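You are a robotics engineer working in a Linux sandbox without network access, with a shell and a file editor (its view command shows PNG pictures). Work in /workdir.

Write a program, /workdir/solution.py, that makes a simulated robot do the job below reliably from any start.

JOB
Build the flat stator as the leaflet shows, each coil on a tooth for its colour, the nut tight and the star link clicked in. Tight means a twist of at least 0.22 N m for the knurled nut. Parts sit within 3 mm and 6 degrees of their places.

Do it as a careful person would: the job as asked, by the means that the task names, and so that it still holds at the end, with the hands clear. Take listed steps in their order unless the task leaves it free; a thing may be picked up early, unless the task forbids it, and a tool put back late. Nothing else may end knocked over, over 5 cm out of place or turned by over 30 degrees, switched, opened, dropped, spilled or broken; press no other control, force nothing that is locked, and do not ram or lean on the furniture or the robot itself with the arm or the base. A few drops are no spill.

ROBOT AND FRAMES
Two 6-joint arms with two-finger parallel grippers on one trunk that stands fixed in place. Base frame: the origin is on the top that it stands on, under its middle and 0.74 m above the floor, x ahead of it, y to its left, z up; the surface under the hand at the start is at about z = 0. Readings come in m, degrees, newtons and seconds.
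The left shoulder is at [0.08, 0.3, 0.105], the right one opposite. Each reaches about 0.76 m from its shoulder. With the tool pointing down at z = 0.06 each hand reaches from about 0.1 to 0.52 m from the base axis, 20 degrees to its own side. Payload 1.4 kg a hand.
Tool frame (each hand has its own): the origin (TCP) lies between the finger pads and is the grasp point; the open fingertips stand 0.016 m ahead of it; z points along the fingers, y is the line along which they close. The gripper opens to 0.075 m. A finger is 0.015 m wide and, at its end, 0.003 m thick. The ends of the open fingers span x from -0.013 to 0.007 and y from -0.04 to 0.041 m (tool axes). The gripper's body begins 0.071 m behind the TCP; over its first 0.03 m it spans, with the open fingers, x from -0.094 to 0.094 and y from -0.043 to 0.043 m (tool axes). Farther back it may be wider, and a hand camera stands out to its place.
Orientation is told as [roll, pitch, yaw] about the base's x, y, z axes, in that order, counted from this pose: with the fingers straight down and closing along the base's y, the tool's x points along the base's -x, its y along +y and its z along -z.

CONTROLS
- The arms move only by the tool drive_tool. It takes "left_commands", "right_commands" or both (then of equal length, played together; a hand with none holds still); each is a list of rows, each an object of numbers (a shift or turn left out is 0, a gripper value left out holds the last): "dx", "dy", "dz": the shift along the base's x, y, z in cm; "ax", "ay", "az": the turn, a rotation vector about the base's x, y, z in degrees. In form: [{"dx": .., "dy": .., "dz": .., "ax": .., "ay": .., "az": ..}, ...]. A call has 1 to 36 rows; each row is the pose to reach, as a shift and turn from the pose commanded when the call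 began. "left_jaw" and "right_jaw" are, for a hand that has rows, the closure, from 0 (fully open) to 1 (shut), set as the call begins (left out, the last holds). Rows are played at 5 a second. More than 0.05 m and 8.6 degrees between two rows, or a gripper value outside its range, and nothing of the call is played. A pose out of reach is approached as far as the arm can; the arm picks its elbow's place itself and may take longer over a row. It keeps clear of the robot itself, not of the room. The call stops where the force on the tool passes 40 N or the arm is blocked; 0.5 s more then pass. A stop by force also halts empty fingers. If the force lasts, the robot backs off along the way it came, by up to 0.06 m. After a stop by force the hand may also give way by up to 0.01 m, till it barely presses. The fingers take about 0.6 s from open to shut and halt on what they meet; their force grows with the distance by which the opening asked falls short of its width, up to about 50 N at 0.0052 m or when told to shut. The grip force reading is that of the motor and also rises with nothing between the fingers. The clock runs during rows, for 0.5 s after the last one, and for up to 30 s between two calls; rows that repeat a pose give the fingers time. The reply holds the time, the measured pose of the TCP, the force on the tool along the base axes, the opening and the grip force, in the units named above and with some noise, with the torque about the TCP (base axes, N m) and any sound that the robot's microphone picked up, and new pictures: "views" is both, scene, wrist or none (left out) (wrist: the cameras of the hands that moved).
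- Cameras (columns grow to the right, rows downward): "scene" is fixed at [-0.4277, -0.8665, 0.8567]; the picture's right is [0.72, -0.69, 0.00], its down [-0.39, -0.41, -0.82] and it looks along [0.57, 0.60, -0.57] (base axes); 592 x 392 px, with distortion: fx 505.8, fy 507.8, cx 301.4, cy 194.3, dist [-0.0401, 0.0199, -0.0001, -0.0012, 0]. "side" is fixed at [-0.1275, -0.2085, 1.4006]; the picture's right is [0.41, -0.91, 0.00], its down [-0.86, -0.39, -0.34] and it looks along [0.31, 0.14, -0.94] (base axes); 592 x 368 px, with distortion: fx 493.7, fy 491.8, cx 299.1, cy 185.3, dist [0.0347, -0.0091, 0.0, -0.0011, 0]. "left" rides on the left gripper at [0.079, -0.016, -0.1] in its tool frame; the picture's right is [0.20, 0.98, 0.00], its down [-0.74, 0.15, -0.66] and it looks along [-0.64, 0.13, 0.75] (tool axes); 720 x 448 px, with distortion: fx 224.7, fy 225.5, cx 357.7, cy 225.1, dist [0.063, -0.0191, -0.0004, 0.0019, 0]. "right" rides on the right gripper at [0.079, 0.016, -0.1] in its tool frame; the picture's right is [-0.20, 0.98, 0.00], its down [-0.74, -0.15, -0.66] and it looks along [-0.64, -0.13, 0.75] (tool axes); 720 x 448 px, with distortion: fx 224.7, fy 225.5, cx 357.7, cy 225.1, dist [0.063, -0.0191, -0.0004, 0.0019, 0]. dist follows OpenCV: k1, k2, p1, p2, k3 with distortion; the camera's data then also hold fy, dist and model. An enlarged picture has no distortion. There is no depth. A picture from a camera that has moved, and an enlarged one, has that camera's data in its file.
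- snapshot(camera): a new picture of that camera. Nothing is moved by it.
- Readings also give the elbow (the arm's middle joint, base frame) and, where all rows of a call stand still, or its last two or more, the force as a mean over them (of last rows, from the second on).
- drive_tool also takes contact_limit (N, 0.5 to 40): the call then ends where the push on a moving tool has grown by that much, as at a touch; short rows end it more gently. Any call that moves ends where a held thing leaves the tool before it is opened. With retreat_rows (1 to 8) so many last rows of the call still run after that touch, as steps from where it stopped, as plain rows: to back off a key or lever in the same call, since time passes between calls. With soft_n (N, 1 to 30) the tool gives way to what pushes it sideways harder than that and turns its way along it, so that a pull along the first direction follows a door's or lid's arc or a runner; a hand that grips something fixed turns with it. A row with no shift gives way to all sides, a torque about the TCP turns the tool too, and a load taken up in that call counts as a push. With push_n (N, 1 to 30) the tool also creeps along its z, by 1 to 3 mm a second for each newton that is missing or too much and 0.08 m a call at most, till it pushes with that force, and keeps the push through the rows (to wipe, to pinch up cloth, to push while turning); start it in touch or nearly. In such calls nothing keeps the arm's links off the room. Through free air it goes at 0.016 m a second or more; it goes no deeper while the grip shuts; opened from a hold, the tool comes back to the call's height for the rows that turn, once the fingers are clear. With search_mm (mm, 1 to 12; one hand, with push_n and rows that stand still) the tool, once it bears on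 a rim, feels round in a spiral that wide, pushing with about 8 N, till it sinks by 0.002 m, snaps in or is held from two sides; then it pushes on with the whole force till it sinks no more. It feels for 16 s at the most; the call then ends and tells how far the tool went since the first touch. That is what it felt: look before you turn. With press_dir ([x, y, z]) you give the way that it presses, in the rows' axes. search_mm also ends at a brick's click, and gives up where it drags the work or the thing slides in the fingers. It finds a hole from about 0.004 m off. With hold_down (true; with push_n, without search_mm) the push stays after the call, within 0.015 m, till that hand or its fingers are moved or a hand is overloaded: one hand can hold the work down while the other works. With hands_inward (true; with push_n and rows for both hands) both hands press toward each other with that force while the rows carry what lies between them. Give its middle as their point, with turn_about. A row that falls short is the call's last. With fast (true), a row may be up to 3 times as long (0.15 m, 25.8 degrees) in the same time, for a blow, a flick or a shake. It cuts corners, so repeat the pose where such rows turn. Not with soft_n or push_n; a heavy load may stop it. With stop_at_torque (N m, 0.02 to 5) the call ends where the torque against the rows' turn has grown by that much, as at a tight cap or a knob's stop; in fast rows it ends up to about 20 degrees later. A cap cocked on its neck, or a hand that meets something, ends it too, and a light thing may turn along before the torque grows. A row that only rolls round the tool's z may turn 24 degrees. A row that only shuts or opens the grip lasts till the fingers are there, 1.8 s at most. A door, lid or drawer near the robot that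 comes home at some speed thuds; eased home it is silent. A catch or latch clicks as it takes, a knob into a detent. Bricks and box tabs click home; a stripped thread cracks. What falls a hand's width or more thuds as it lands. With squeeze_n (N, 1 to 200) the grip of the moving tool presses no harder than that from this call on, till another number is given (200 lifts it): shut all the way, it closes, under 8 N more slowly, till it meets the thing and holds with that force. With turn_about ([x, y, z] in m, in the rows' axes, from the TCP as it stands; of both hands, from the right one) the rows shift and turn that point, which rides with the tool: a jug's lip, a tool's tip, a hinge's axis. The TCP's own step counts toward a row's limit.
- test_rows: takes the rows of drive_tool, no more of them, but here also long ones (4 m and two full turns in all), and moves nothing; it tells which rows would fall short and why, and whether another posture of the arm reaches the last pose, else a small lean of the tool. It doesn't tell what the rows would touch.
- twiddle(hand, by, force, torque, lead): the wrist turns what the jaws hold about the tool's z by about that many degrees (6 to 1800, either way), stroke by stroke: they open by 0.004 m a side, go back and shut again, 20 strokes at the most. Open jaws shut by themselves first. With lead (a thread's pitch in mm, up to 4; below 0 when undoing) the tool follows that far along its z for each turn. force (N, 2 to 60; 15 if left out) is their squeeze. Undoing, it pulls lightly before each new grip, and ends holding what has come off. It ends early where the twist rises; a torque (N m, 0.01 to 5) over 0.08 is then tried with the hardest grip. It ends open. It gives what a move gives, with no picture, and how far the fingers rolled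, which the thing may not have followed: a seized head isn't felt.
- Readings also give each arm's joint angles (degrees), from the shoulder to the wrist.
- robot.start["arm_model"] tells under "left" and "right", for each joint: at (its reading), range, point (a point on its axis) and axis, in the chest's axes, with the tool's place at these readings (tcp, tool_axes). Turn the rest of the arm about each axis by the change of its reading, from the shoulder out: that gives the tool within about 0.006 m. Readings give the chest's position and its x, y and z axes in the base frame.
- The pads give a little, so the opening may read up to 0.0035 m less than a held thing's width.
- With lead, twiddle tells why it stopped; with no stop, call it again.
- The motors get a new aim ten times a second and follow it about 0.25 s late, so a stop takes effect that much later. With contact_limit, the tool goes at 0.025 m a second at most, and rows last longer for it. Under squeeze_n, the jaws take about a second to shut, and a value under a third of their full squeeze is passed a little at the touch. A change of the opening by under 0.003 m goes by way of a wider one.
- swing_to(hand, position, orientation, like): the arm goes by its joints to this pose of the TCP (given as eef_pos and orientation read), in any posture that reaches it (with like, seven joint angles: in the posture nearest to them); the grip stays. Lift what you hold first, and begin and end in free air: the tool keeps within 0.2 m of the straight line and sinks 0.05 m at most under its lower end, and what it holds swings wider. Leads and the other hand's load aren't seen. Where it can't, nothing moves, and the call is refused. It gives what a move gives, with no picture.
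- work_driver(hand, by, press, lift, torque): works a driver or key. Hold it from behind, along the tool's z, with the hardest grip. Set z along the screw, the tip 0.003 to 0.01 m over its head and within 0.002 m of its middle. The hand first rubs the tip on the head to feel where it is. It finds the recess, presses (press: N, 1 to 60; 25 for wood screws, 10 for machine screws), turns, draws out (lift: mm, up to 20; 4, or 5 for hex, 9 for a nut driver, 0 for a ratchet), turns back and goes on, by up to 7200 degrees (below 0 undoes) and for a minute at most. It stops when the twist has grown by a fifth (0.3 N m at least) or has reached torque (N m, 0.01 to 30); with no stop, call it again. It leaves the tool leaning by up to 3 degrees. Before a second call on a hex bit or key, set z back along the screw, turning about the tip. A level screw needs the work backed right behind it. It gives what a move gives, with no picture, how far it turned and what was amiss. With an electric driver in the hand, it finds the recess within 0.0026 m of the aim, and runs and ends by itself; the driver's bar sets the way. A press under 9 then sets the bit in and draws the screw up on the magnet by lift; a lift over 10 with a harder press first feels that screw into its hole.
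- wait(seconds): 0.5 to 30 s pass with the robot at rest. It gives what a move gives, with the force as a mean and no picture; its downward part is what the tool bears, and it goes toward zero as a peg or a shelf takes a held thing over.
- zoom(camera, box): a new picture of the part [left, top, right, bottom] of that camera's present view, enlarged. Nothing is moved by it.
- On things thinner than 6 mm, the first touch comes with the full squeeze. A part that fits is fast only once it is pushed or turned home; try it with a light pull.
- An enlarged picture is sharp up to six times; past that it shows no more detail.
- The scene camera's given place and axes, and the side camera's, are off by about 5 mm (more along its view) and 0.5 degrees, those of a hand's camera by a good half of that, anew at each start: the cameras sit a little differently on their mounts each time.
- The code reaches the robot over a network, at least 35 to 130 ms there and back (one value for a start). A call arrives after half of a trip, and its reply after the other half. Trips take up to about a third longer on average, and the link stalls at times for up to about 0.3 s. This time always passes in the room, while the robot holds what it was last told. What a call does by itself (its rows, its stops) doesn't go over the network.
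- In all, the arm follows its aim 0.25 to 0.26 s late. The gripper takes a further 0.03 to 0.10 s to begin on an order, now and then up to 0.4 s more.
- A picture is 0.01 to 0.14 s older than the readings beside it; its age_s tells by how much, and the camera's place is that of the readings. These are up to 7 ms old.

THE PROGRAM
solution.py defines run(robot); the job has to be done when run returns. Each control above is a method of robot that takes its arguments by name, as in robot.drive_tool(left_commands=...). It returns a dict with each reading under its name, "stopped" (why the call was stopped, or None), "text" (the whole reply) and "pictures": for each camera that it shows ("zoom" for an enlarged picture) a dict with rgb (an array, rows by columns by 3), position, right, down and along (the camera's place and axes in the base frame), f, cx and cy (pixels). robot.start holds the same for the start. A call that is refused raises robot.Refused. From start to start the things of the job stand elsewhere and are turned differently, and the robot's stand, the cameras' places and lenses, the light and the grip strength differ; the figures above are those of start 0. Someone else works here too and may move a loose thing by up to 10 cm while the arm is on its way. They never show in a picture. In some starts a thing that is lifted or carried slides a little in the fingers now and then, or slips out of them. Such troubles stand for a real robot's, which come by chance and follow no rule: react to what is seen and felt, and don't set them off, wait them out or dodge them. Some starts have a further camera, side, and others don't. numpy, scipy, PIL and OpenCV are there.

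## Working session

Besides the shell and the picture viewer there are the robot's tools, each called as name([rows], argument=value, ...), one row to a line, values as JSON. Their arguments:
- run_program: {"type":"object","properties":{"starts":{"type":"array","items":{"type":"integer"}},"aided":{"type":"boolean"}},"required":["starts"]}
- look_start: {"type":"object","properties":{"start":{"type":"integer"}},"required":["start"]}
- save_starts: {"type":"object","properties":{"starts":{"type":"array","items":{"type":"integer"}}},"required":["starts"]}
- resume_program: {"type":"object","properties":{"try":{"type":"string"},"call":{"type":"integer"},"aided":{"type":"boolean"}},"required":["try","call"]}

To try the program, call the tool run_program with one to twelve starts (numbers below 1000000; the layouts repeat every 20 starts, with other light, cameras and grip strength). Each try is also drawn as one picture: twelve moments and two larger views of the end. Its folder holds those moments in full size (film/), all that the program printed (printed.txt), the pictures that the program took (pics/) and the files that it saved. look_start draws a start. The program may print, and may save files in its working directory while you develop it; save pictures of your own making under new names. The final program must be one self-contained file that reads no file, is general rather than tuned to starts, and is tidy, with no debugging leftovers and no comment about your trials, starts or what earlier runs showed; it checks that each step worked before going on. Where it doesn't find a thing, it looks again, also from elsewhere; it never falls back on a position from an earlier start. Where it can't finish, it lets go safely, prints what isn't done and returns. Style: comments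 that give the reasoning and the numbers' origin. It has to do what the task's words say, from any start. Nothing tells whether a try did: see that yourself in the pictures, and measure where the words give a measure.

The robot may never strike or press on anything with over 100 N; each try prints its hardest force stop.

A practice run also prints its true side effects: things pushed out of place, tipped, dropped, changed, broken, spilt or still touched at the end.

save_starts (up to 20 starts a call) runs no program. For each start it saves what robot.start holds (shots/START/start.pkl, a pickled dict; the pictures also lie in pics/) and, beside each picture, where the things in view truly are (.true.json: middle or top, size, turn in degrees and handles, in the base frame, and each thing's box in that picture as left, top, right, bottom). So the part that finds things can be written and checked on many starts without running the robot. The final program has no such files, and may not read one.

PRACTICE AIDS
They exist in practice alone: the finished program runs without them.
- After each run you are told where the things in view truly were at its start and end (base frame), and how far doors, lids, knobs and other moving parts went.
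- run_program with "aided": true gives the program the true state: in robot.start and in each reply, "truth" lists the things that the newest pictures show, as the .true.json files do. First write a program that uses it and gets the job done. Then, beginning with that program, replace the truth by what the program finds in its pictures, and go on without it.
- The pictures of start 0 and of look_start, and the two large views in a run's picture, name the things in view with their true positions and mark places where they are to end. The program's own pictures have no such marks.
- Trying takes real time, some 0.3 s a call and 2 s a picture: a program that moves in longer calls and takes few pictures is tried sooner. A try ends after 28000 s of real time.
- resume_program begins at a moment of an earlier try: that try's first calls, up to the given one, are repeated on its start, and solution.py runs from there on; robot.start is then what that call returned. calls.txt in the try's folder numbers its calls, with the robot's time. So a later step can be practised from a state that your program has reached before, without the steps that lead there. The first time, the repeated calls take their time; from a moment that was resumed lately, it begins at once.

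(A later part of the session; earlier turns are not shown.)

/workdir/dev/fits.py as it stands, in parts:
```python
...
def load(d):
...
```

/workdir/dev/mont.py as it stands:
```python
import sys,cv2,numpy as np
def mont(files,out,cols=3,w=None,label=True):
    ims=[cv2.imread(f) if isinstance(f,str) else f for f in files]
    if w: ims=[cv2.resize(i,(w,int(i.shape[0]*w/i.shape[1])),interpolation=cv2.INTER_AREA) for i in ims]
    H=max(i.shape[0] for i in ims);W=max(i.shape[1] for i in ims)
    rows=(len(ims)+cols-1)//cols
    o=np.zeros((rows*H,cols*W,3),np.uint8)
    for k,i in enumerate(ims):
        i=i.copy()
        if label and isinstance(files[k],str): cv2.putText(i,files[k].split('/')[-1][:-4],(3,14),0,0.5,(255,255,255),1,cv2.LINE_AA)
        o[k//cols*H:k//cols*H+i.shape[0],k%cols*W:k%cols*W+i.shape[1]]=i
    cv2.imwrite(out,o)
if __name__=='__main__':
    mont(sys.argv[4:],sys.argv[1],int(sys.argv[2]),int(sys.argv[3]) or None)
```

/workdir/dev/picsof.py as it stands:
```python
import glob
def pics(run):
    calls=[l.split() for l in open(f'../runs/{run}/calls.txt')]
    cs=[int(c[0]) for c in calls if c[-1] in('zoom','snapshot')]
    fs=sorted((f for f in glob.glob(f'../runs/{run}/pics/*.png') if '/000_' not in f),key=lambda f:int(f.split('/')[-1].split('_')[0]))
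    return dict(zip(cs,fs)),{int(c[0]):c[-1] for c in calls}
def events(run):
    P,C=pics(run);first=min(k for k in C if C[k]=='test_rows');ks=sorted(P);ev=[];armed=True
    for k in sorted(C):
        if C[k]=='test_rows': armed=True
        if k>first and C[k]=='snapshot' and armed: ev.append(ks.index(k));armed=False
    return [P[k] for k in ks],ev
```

run_program(starts=[500,501,504,508,511,513,514,516,518,519])

```text
start 500: the program ran to its end; ended at 644 s after 528 calls; force stops 0; side effects: none; picture: runs/040_start500/film.png
truly, at the start (base frame, m): coil middle [0.457, 0.119, 0.01], turned -5.0 degrees; coil middle [0.384, -0.238, 0.01], turned 142.0 degrees; coil middle [0.409, 0.193, 0.01], turned -126.0 degrees; coil middle [0.445, -0.313, 0.01], turned -169.0 degrees; coil middle [0.321, 0.172, 0.01], turned 63.0 degrees; coil middle [0.206, 0.065, 0.01], turned -125.0 degrees; coil middle [0.378, 0.101, 0.01], turned 19.0 degrees; coil middle [0.298, 0.248, 0.01], turned 46.0 degrees; coil middle [0.331, -0.428, 0.01], turned -108.0 degrees; clamp disc middle [0.348, 0.342, 0.008], turned 23.0 degrees; knurled nut middle [0.527, -0.434, 0.007], turned 43.0 degrees; star link middle [0.192, -0.4, 0.012], turned 178.0 degrees; stator core middle [0.355, -0.05, 0.031], turned -90.0 degrees; work gloves middle [0.624, 0.398, 0.013], turned -82.0 degrees; leaflet middle [0.607, -0.049, 0.133], turned -92.0 degrees
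truly, at the end (base frame, m): coil middle [0.393, -0.093, 0.024], turned -60.0 degrees; coil middle [0.33, -0.081, 0.024], turned -140.0 degrees; coil middle [0.33, -0.018, 0.024], turned 140.0 degrees; coil middle [0.318, -0.05, 0.024], turned 180.0 degrees; coil middle [0.36, 0.0, 0.024], turned 100.0 degrees; coil middle [0.36, -0.1, 0.024], turned -100.0 degrees; coil middle [0.393, -0.007, 0.024], turned 60.0 degrees; coil middle [0.415, -0.067, 0.024], turned -20.0 degrees; coil middle [0.415, -0.034, 0.024], turned 20.0 degrees; clamp disc middle [0.369, -0.05, 0.041], turned -58.0 degrees; knurled nut middle [0.368, -0.05, 0.056], turned 124.0 degrees; star link middle [0.277, -0.05, 0.033], turned -90.0 degrees; work gloves middle [0.624, 0.398, 0.013], turned -82.0 degrees
The stator is built.

start 501: the program ran to its end; ended at 751 s after 587 calls; force stops 0; side effects: none; picture: runs/040_start501/film.png
truly, at the start (base frame, m): coil middle [0.128, 0.224, 0.01], turned -126.0 degrees; coil middle [0.327, -0.122, 0.01], turned -39.0 degrees; coil middle [0.32, 0.295, 0.01], turned 70.0 degrees; coil middle [0.469, -0.116, 0.01], turned 136.0 degrees; coil middle [0.175, 0.11, 0.01], turned 167.0 degrees; coil middle [0.397, -0.346, 0.01], turned 151.0 degrees; coil middle [0.251, 0.367, 0.01], turned 89.0 degrees; coil middle [0.49, 0.149, 0.01], turned -102.0 degrees; coil middle [0.188, -0.244, 0.01], turned 2.0 degrees; clamp disc middle [0.417, 0.448, 0.008], turned 68.0 degrees; knurled nut middle [0.404, -0.153, 0.007], turned -4.0 degrees; star link middle [0.55, -0.214, 0.012], turned 99.0 degrees; stator core middle [0.355, 0.05, 0.031], turned -90.0 degrees; work gloves middle [0.624, 0.498, 0.013], turned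 -82.0 degrees; leaflet middle [0.632, 0.05, 0.133], turned -90.0 degrees
truly, at the end (base frame, m): coil middle [0.392, 0.007, 0.024], turned -60.0 degrees; coil middle [0.329, 0.018, 0.024], turned -140.0 degrees; coil middle [0.33, 0.082, 0.024], turned 140.0 degrees; coil middle [0.318, 0.05, 0.024], turned 180.0 degrees; coil middle [0.415, 0.032, 0.024], turned -20.0 degrees; coil middle [0.394, 0.093, 0.024], turned 60.0 degrees; coil middle [0.36, 0.099, 0.024], turned 100.0 degrees; coil middle [0.359, 0.0, 0.024], turned -100.0 degrees; clamp disc middle [0.368, 0.05, 0.041], turned -95.0 degrees; knurled nut middle [0.368, 0.05, 0.056], turned -107.0 degrees; star link middle [0.277, 0.05, 0.033], turned -89.0 degrees; work gloves middle [0.624, 0.498, 0.013], turned -82.0 degrees; stator core middle [0.355, 0.05, 0.031], turned -90.0 degrees
Setback: the blue coil is not where it was.
The stator is built.

start 504: the program ran to its end; ended at 779 s after 596 calls; force stops 0; side effects: none; picture: runs/040_start504/film.png
truly, at the start (base frame, m): coil middle [0.163, 0.056, 0.01], turned 116.0 degrees; coil middle [0.411, -0.263, 0.01], turned -115.0 degrees; coil middle [0.471, 0.247, 0.01], turned -164.0 degrees; coil middle [0.591, -0.44, 0.01], turned 81.0 degrees; coil middle [0.233, 0.043, 0.01], turned 171.0 degrees; coil middle [0.161, -0.386, 0.01], turned 16.0 degrees; coil middle [0.417, 0.079, 0.01], turned -22.0 degrees; coil middle [0.36, 0.176, 0.01], turned 180.0 degrees; coil middle [0.516, -0.345, 0.01], turned -171.0 degrees; clamp disc middle [0.246, 0.225, 0.008], turned 138.0 degrees; knurled nut middle [0.369, -0.44, 0.007], turned -57.0 degrees; star link middle [0.426, -0.393, 0.012], turned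 -111.0 degrees; stator core middle [0.355, -0.1, 0.031], turned -90.0 degrees; work gloves middle [0.624, 0.348, 0.013], turned -82.0 degrees; leaflet middle [0.627, -0.084, 0.133], turned -88.0 degrees
truly, at the end (base frame, m): coil middle [0.317, -0.1, 0.024], turned -180.0 degrees; coil middle [0.33, -0.132, 0.024], turned -140.0 degrees; coil middle [0.329, -0.068, 0.024], turned 140.0 degrees; coil middle [0.393, -0.144, 0.024], turned -60.0 degrees; coil middle [0.36, -0.051, 0.024], turned 100.0 degrees; coil middle [0.36, -0.149, 0.024], turned -100.0 degrees; coil middle [0.393, -0.057, 0.024], turned 59.0 degrees; coil middle [0.415, -0.118, 0.024], turned -20.0 degrees; clamp disc middle [0.367, -0.1, 0.041], turned 136.0 degrees; knurled nut middle [0.368, -0.1, 0.056], turned 136.0 degrees; star link middle [0.277, -0.1, 0.033], turned -89.0 degrees; work gloves middle [0.624, 0.348, 0.013], turned -82.0 degrees; stator core middle [0.354, -0.1, 0.031], turned -90.0 degrees
Setback: the yellow coil has slipped out of the fingers.
Setback: the blue coil has slipped.
Setback: the blue coil has slipped out of the fingers.
The stator is built.

start 508: the program ran to its end; ended at 780 s after 562 calls; force stops 0; side effects: none; picture: runs/040_start508/film.png
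truly, at the start (base frame, m): coil middle [0.361, 0.267, 0.01], turned -167.0 degrees; coil middle [0.438, -0.15, 0.01], turned -8.0 degrees; coil middle [0.113, 0.024, 0.01], turned 103.0 degrees; coil middle [0.262, -0.305, 0.01], turned -152.0 degrees; coil middle [0.437, 0.02, 0.01], turned 9.0 degrees; coil middle [0.255, 0.008, 0.01], turned 132.0 degrees; coil middle [0.117, 0.158, 0.01], turned -37.0 degrees; coil middle [0.36, 0.026, 0.01], turned 160.0 degrees; coil middle [0.151, -0.26, 0.01], turned 78.0 degrees; clamp disc middle [0.404, 0.137, 0.008], turned 120.0 degrees; knurled nut middle [0.268, -0.495, 0.007], turned -92.0 degrees; star link middle [0.337, -0.393, 0.012], turned -140.0 degrees; leaflet middle [0.575, -0.213, 0.133], turned -90.0 degrees; stator core middle [0.305, -0.15, 0.031], turned -90.0 degrees; work gloves middle [0.574, 0.298, 0.013], turned -82.0 degrees
truly, at the end (base frame, m): coil middle [0.268, -0.15, 0.024], turned 180.0 degrees; coil middle [0.31, -0.1, 0.024], turned 100.0 degrees; coil middle [0.28, -0.117, 0.024], turned 140.0 degrees; coil middle [0.343, -0.193, 0.024], turned -60.0 degrees; coil middle [0.365, -0.166, 0.024], turned -20.0 degrees; coil middle [0.365, -0.133, 0.024], turned 20.0 degrees; coil middle [0.343, -0.106, 0.024], turned 60.0 degrees; coil middle [0.28, -0.182, 0.024], turned -140.0 degrees; coil middle [0.31, -0.199, 0.024], turned -100.0 degrees; clamp disc middle [0.318, -0.15, 0.041], turned 118.0 degrees; knurled nut middle [0.318, -0.15, 0.056], turned 115.0 degrees; star link middle [0.227, -0.15, 0.033], turned -90.0 degrees; work gloves middle [0.574, 0.298, 0.013], turned -82.0 degrees; stator core middle [0.305, -0.15, 0.031], turned -90.0 degrees; leaflet middle [0.575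, -0.213, 0.133], turned -90.0 degrees
Setback: the red coil has slipped out of the fingers.
Setback: the fingers missed the red coil.
Setback: the red coil has slipped out of the fingers.
The stator is built.

start 511: the program ran to its end; ended at 624 s after 495 calls; force stops 0; side effects: none; picture: runs/040_start511/film.png
truly, at the start (base frame, m): coil middle [0.491, -0.086, 0.01], turned -15.0 degrees; coil middle [0.448, -0.296, 0.01], turned 122.0 degrees; coil middle [0.136, 0.073, 0.01], turned 173.0 degrees; coil middle [0.46, -0.366, 0.01], turned 157.0 degrees; coil middle [0.366, 0.046, 0.01], turned 36.0 degrees; coil middle [0.201, -0.096, 0.01], turned -158.0 degrees; coil middle [0.294, 0.084, 0.01], turned 36.0 degrees; coil middle [0.061, 0.133, 0.01], turned 13.0 degrees; coil middle [0.229, -0.458, 0.01], turned 50.0 degrees; clamp disc middle [0.415, 0.256, 0.008], turned 121.0 degrees; knurled nut middle [0.315, -0.321, 0.007], turned 145.0 degrees; star link middle [0.204, -0.196, 0.012], turned 48.0 degrees; stator core middle [0.355, -0.1, 0.031], turned -90.0 degrees; work gloves middle [0.624, 0.348, 0.013], turned -82.0 degrees; leaflet middle [0.634, -0.095, 0.133], turned -90.0 degrees
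truly, at the end (base frame, m): coil middle [0.393, -0.056, 0.024], turned 60.0 degrees; coil middle [0.33, -0.132, 0.024], turned -140.0 degrees; coil middle [0.33, -0.068, 0.024], turned 140.0 degrees; coil middle [0.393, -0.143, 0.024], turned -60.0 degrees; coil middle [0.36, -0.051, 0.024], turned 100.0 degrees; coil middle [0.415, -0.083, 0.024], turned 20.0 degrees; coil middle [0.318, -0.1, 0.024], turned 180.0 degrees; coil middle [0.415, -0.117, 0.024], turned -20.0 degrees; coil middle [0.36, -0.149, 0.024], turned -100.0 degrees; clamp disc middle [0.368, -0.1, 0.041], turned 117.0 degrees; knurled nut middle [0.368, -0.1, 0.056], turned -113.0 degrees; star link middle [0.277, -0.1, 0.033], turned -89.0 degrees; work gloves middle [0.624, 0.348, 0.013], turned -82.0 degrees; stator core middle [0.354, -0.1, 0.031], turned -90.0 degrees
The stator is built.

start 513: the program ran to its end; ended at 673 s after 491 calls; force stops 0; side effects: none; picture: runs/040_start513/film.png
truly, at the start (base frame, m): coil middle [0.172, -0.051, 0.01], turned 65.0 degrees; coil middle [0.191, -0.224, 0.01], turned -80.0 degrees; coil middle [0.18, 0.045, 0.01], turned -15.0 degrees; coil middle [0.518, -0.418, 0.01], turned 99.0 degrees; coil middle [0.397, 0.328, 0.01], turned 82.0 degrees; coil middle [0.291, -0.398, 0.01], turned 120.0 degrees; coil middle [0.203, 0.151, 0.01], turned 163.0 degrees; coil middle [0.398, 0.245, 0.01], turned 73.0 degrees; coil middle [0.432, -0.44, 0.01], turned -138.0 degrees; clamp disc middle [0.258, 0.275, 0.008], turned -153.0 degrees; knurled nut middle [0.32, -0.483, 0.007], turned 110.0 degrees; star link middle [0.32, -0.241, 0.012], turned -54.0 degrees; stator core middle [0.355, -0.1, 0.031], turned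 -90.0 degrees; work gloves middle [0.624, 0.348, 0.013], turned -82.0 degrees; leaflet middle [0.591, -0.089, 0.133], turned -96.0 degrees
truly, at the end (base frame, m): coil middle [0.318, -0.1, 0.024], turned 180.0 degrees; coil middle [0.329, -0.132, 0.024], turned -140.0 degrees; coil middle [0.36, -0.149, 0.024], turned -100.0 degrees; coil middle [0.393, -0.057, 0.024], turned 60.0 degrees; coil middle [0.415, -0.117, 0.024], turned -20.0 degrees; coil middle [0.331, -0.067, 0.024], turned 140.0 degrees; coil middle [0.393, -0.143, 0.024], turned -60.0 degrees; coil middle [0.36, -0.05, 0.024], turned 100.0 degrees; coil middle [0.416, -0.083, 0.024], turned 19.0 degrees; clamp disc middle [0.368, -0.1, 0.041], turned -14.0 degrees; knurled nut middle [0.368, -0.1, 0.056], turned -161.0 degrees; star link middle [0.277, -0.099, 0.033], turned -89.0 degrees; work gloves middle [0.624, 0.348, 0.013], turned -82.0 degrees; stator core middle [0.355, -0.1, 0.031], turned -90.0 degrees
The stator is built.

start 514: the program ran to its end; ended at 634 s after 511 calls; force stops 0; side effects: none; picture: runs/040_start514/film.png
truly, at the start (base frame, m): coil middle [0.212, 0.028, 0.01], turned -137.0 degrees; coil middle [0.16, -0.103, 0.01], turned -148.0 degrees; coil middle [0.311, 0.078, 0.01], turned 106.0 degrees; coil middle [0.261, -0.277, 0.01], turned 81.0 degrees; coil middle [0.5, -0.002, 0.01], turned -11.0 degrees; coil middle [0.209, -0.437, 0.01], turned -68.0 degrees; coil middle [0.411, 0.217, 0.01], turned -61.0 degrees; coil middle [0.138, -0.036, 0.01], turned 80.0 degrees; coil middle [0.477, -0.334, 0.01], turned -31.0 degrees; clamp disc middle [0.444, 0.114, 0.008], turned 51.0 degrees; knurled nut middle [0.169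, -0.301, 0.007], turned -10.0 degrees; star link middle [0.254, -0.337, 0.012], turned -76.0 degrees; stator core middle [0.355, -0.1, 0.031], turned -90.0 degrees; work gloves middle [0.624, 0.348, 0.013], turned -82.0 degrees; leaflet middle [0.632, -0.1, 0.133], turned -90.0 degrees
truly, at the end (base frame, m): coil middle [0.318, -0.1, 0.024], turned -180.0 degrees; coil middle [0.33, -0.132, 0.024], turned -140.0 degrees; coil middle [0.33, -0.067, 0.024], turned 140.0 degrees; coil middle [0.393, -0.057, 0.024], turned 60.0 degrees; coil middle [0.36, -0.051, 0.024], turned 100.0 degrees; coil middle [0.415, -0.083, 0.024], turned 20.0 degrees; coil middle [0.393, -0.143, 0.024], turned -60.0 degrees; coil middle [0.415, -0.117, 0.024], turned -20.0 degrees; coil middle [0.36, -0.149, 0.024], turned -100.0 degrees; clamp disc middle [0.368, -0.099, 0.041], turned -10.0 degrees; knurled nut middle [0.368, -0.1, 0.056], turned -132.0 degrees; star link middle [0.277, -0.1, 0.033], turned -90.0 degrees; work gloves middle [0.624, 0.348, 0.013], turned -82.0 degrees; stator core middle [0.354, -0.1, 0.031], turned -90.0 degrees
The stator is built.

start 516: the program ran to its end; ended at 685 s after 532 calls; force stops 0; side effects: none; picture: runs/040_start516/film.png
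truly, at the start (base frame, m): coil middle [0.218, -0.165, 0.01], turned -175.0 degrees; coil middle [0.164, -0.239, 0.01], turned 82.0 degrees; coil middle [0.311, 0.085, 0.01], turned -118.0 degrees; coil middle [0.375, -0.244, 0.01], turned 105.0 degrees; coil middle [0.244, 0.184, 0.01], turned 85.0 degrees; coil middle [0.156, -0.056, 0.01], turned -105.0 degrees; coil middle [0.34, 0.147, 0.01], turned 86.0 degrees; coil middle [0.209, 0.088, 0.01], turned 93.0 degrees; coil middle [0.33, -0.315, 0.01], turned -110.0 degrees; clamp disc middle [0.247, 0.292, 0.008], turned -80.0 degrees; knurled nut middle [0.508, -0.336, 0.007], turned -12.0 degrees; star link middle [0.456, -0.355, 0.012], turned -55.0 degrees; stator core middle [0.355, -0.1, 0.031], turned -90.0 degrees; work gloves middle [0.624, 0.348, 0.013], turned -82.0 degrees; leaflet middle [0.586, -0.065, 0.133], turned -91.0 degrees
truly, at the end (base frame, m): coil middle [0.393, -0.057, 0.024], turned 60.0 degrees; coil middle [0.415, -0.117, 0.024], turned -20.0 degrees; coil middle [0.33, -0.068, 0.024], turned 140.0 degrees; coil middle [0.318, -0.1, 0.024], turned -180.0 degrees; coil middle [0.359, -0.051, 0.024], turned 100.0 degrees; coil middle [0.415, -0.083, 0.024], turned 20.0 degrees; coil middle [0.393, -0.143, 0.024], turned -60.0 degrees; coil middle [0.329, -0.132, 0.024], turned -141.0 degrees; coil middle [0.359, -0.149, 0.024], turned -100.0 degrees; clamp disc middle [0.368, -0.1, 0.041], turned -80.0 degrees; knurled nut middle [0.368, -0.1, 0.056], turned 165.0 degrees; star link middle [0.277, -0.1, 0.033], turned -90.0 degrees; work gloves middle [0.624, 0.348, 0.013], turned -82.0 degrees; stator core middle [0.354, -0.1, 0.031], turned -90.0 degrees
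The stator is built.

start 518: the program ran to its end; ended at 661 s after 509 calls; force stops 0; side effects: none; picture: runs/040_start518/film.png
truly, at the start (base frame, m): coil middle [0.143, 0.254, 0.01], turned -109.0 degrees; coil middle [0.345, -0.455, 0.01], turned -33.0 degrees; coil middle [0.438, 0.093, 0.01], turned 55.0 degrees; coil middle [0.291, -0.279, 0.01], turned -60.0 degrees; coil middle [0.338, 0.182, 0.01], turned 72.0 degrees; coil middle [0.179, -0.142, 0.01], turned 48.0 degrees; coil middle [0.442, 0.236, 0.01], turned 176.0 degrees; coil middle [0.221, 0.111, 0.01], turned 0.0 degrees; coil middle [0.486, -0.396, 0.01], turned 141.0 degrees; clamp disc middle [0.31, 0.093, 0.008], turned -2.0 degrees; knurled nut middle [0.392, -0.302, 0.007], turned -146.0 degrees; star link middle [0.12, -0.149, 0.012], turned -12.0 degrees; stator core middle [0.355, -0.1, 0.031], turned -90.0 degrees; work gloves middle [0.624, 0.348, 0.013], turned -82.0 degrees; leaflet middle [0.612, -0.061, 0.133], turned -86.0 degrees
truly, at the end (base frame, m): coil middle [0.393, -0.057, 0.024], turned 60.0 degrees; coil middle [0.33, -0.132, 0.024], turned -140.0 degrees; coil middle [0.33, -0.067, 0.024], turned 140.0 degrees; coil middle [0.393, -0.144, 0.024], turned -60.0 degrees; coil middle [0.36, -0.05, 0.024], turned 100.0 degrees; coil middle [0.359, -0.15, 0.024], turned -100.0 degrees; coil middle [0.318, -0.099, 0.024], turned 180.0 degrees; coil middle [0.415, -0.117, 0.024], turned -20.0 degrees; coil middle [0.415, -0.083, 0.024], turned 20.0 degrees; clamp disc middle [0.368, -0.1, 0.041], turned 138.0 degrees; knurled nut middle [0.368, -0.1, 0.056], turned -20.0 degrees; star link middle [0.277, -0.1, 0.033], turned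 -90.0 degrees; work gloves middle [0.624, 0.348, 0.013], turned -82.0 degrees; stator core middle [0.354, -0.1, 0.031], turned -90.0 degrees
Setback: the blue coil is not where it was.
The stator is built.

start 519: the program ran to its end; ended at 662 s after 527 calls; force stops 0; side effects: none; picture: runs/040_start519/film.png
truly, at the start (base frame, m): coil middle [0.18, -0.062, 0.01], turned 54.0 degrees; coil middle [0.62, -0.364, 0.01], turned 83.0 degrees; coil middle [0.322, 0.294, 0.01], turned -168.0 degrees; coil middle [0.464, -0.258, 0.01], turned -11.0 degrees; coil middle [0.353, 0.218, 0.01], turned 82.0 degrees; coil middle [0.366, -0.462, 0.01], turned -95.0 degrees; coil middle [0.137, 0.133, 0.01], turned -52.0 degrees; coil middle [0.344, 0.097, 0.01], turned 53.0 degrees; coil middle [0.404, -0.329, 0.01], turned -37.0 degrees; clamp disc middle [0.459, 0.234, 0.008], turned 85.0 degrees; knurled nut middle [0.184, -0.239, 0.007], turned -138.0 degrees; star link middle [0.452, -0.397, 0.012], turned -50.0 degrees; stator core middle [0.355, -0.1, 0.031], turned -90.0 degrees; work gloves middle [0.624, 0.348, 0.013], turned -82.0 degrees; leaflet middle [0.621, -0.073, 0.133], turned -89.0 degrees
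truly, at the end (base frame, m): coil middle [0.318, -0.1, 0.024], turned 180.0 degrees; coil middle [0.415, -0.117, 0.024], turned -20.0 degrees; coil middle [0.33, -0.067, 0.024], turned 140.0 degrees; coil middle [0.393, -0.143, 0.024], turned -60.0 degrees; coil middle [0.33, -0.132, 0.024], turned -140.0 degrees; coil middle [0.415, -0.083, 0.024], turned 20.0 degrees; coil middle [0.393, -0.057, 0.024], turned 60.0 degrees; coil middle [0.36, -0.05, 0.024], turned 100.0 degrees; coil middle [0.36, -0.149, 0.024], turned -100.0 degrees; clamp disc middle [0.368, -0.099, 0.041], turned 84.0 degrees; knurled nut middle [0.368, -0.1, 0.056], turned 12.0 degrees; star link middle [0.277, -0.1, 0.033], turned -90.0 degrees; work gloves middle [0.624, 0.348, 0.013], turned -82.0 degrees; stator core middle [0.354, -0.1, 0.031], turned -90.0 degrees
Setback: the yellow coil is not where it was.
The stator is built.
```

```bash
cd /workdir/dev; cat ../runs/{037,038,040}_*/printed.txt | sed -E 's/(red|yellow|blue) coil/coil/' | sort | uniq -c; cmp ../solution.py ../runs/040_start519/solution.py && echo same; python3 - <<'E'
from picsof import *
from mont import mont
import cv2,numpy as np
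L=[]
for r in ('040_start501','040_start504'):
    P,K=pics(r);ks=sorted(P);S=[]
    for k in ks:
        if K[k]!='zoom' or k<0.6*ks[-1]: continue
        im=cv2.imread(P[k]).astype(int);m=np.uint8((im[...,0]>1.35*im[...,1])&(im[...,0]>60))
        n,_,st,_=cv2.connectedComponentsWithStats(cv2.dilate(m,np.ones((15,15),np.uint8)))
        a=sorted(st[1:,4])[::-1]
        if len(a)>=3: S.append((a[2],k))
    sel=sorted(k for _,k in sorted(S)[-12:])
    L+=[P[sel[i]] for i in (0,len(sel)//2,-1)]
mont(L,'m.png',3,480)
E
```

```text
      1 Setback: the clamp disc has slipped out of the fingers.
      2 Setback: the clamp disc is not where it was.
     13 Setback: the coil has slipped out of the fingers.
      2 Setback: the coil has slipped.
      9 Setback: the coil is not where it was.
      2 Setback: the fingers can't get down to the coil.
      2 Setback: the fingers missed the coil.
      1 Setback: the right arm was stopped on its way.
      1 Setback: the star link is not where it was.
     34 The stator is built.
same
```

View /workdir/dev/m.png

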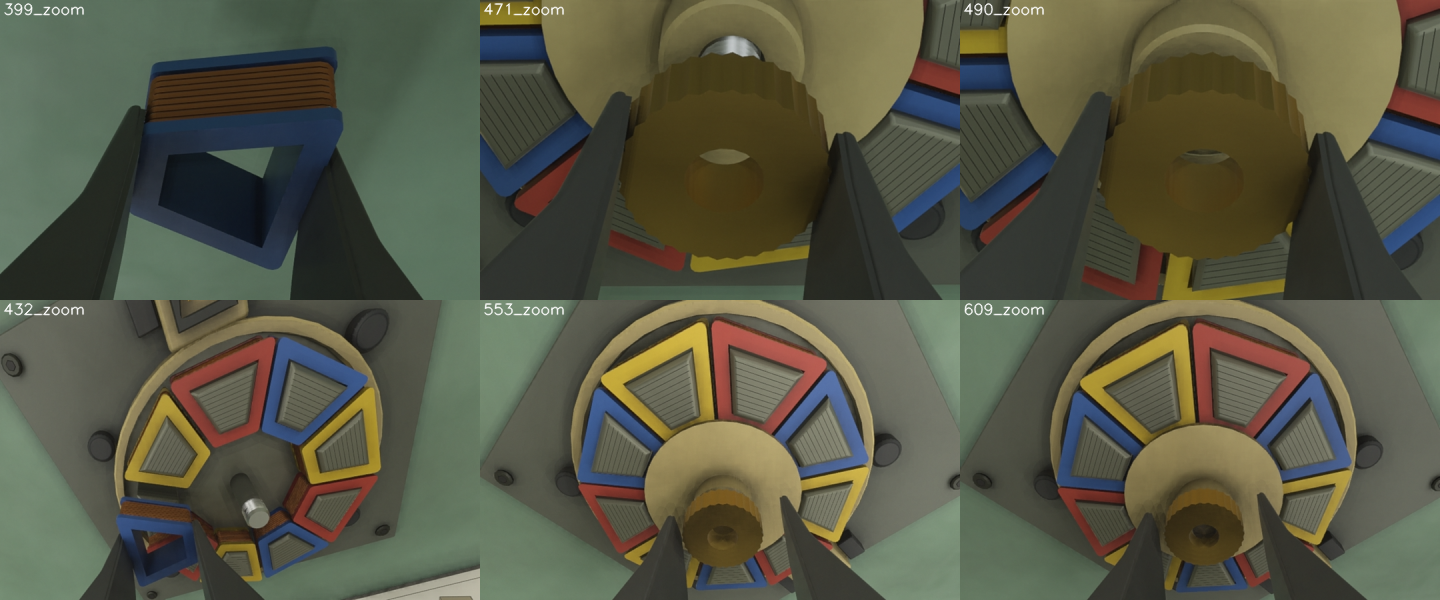

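```bash
cd /workdir/dev; python3 - <<'E'
from picsof import *
from mont import mont
import json
P,K=pics('040_start501')
F=[f for k,f in sorted(P.items()) if K[k]=='zoom' and 415<int(f.split('/')[-1][:3])<505 and json.load(open(f[:-3]+'json'))['f']<520]
mont([F[0],F[len(F)//4],F[-1]],'m.png',3,480)
E
```

```text
(no output)
```

View /workdir/dev/m.png

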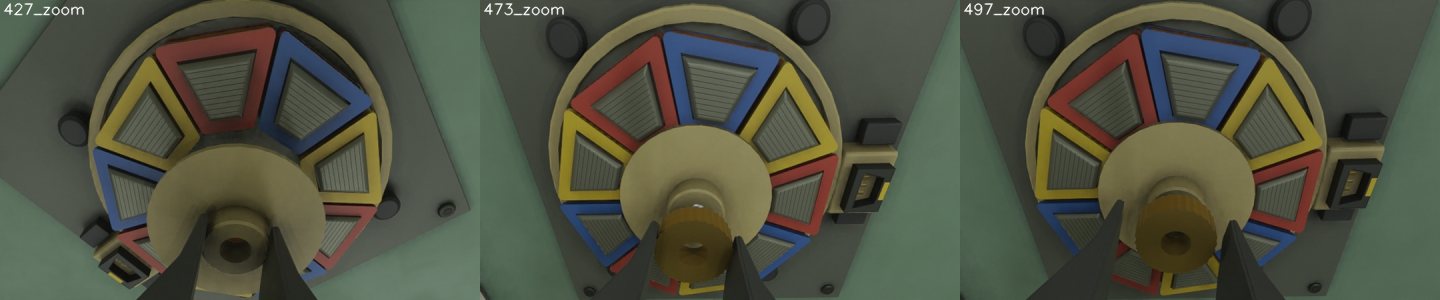

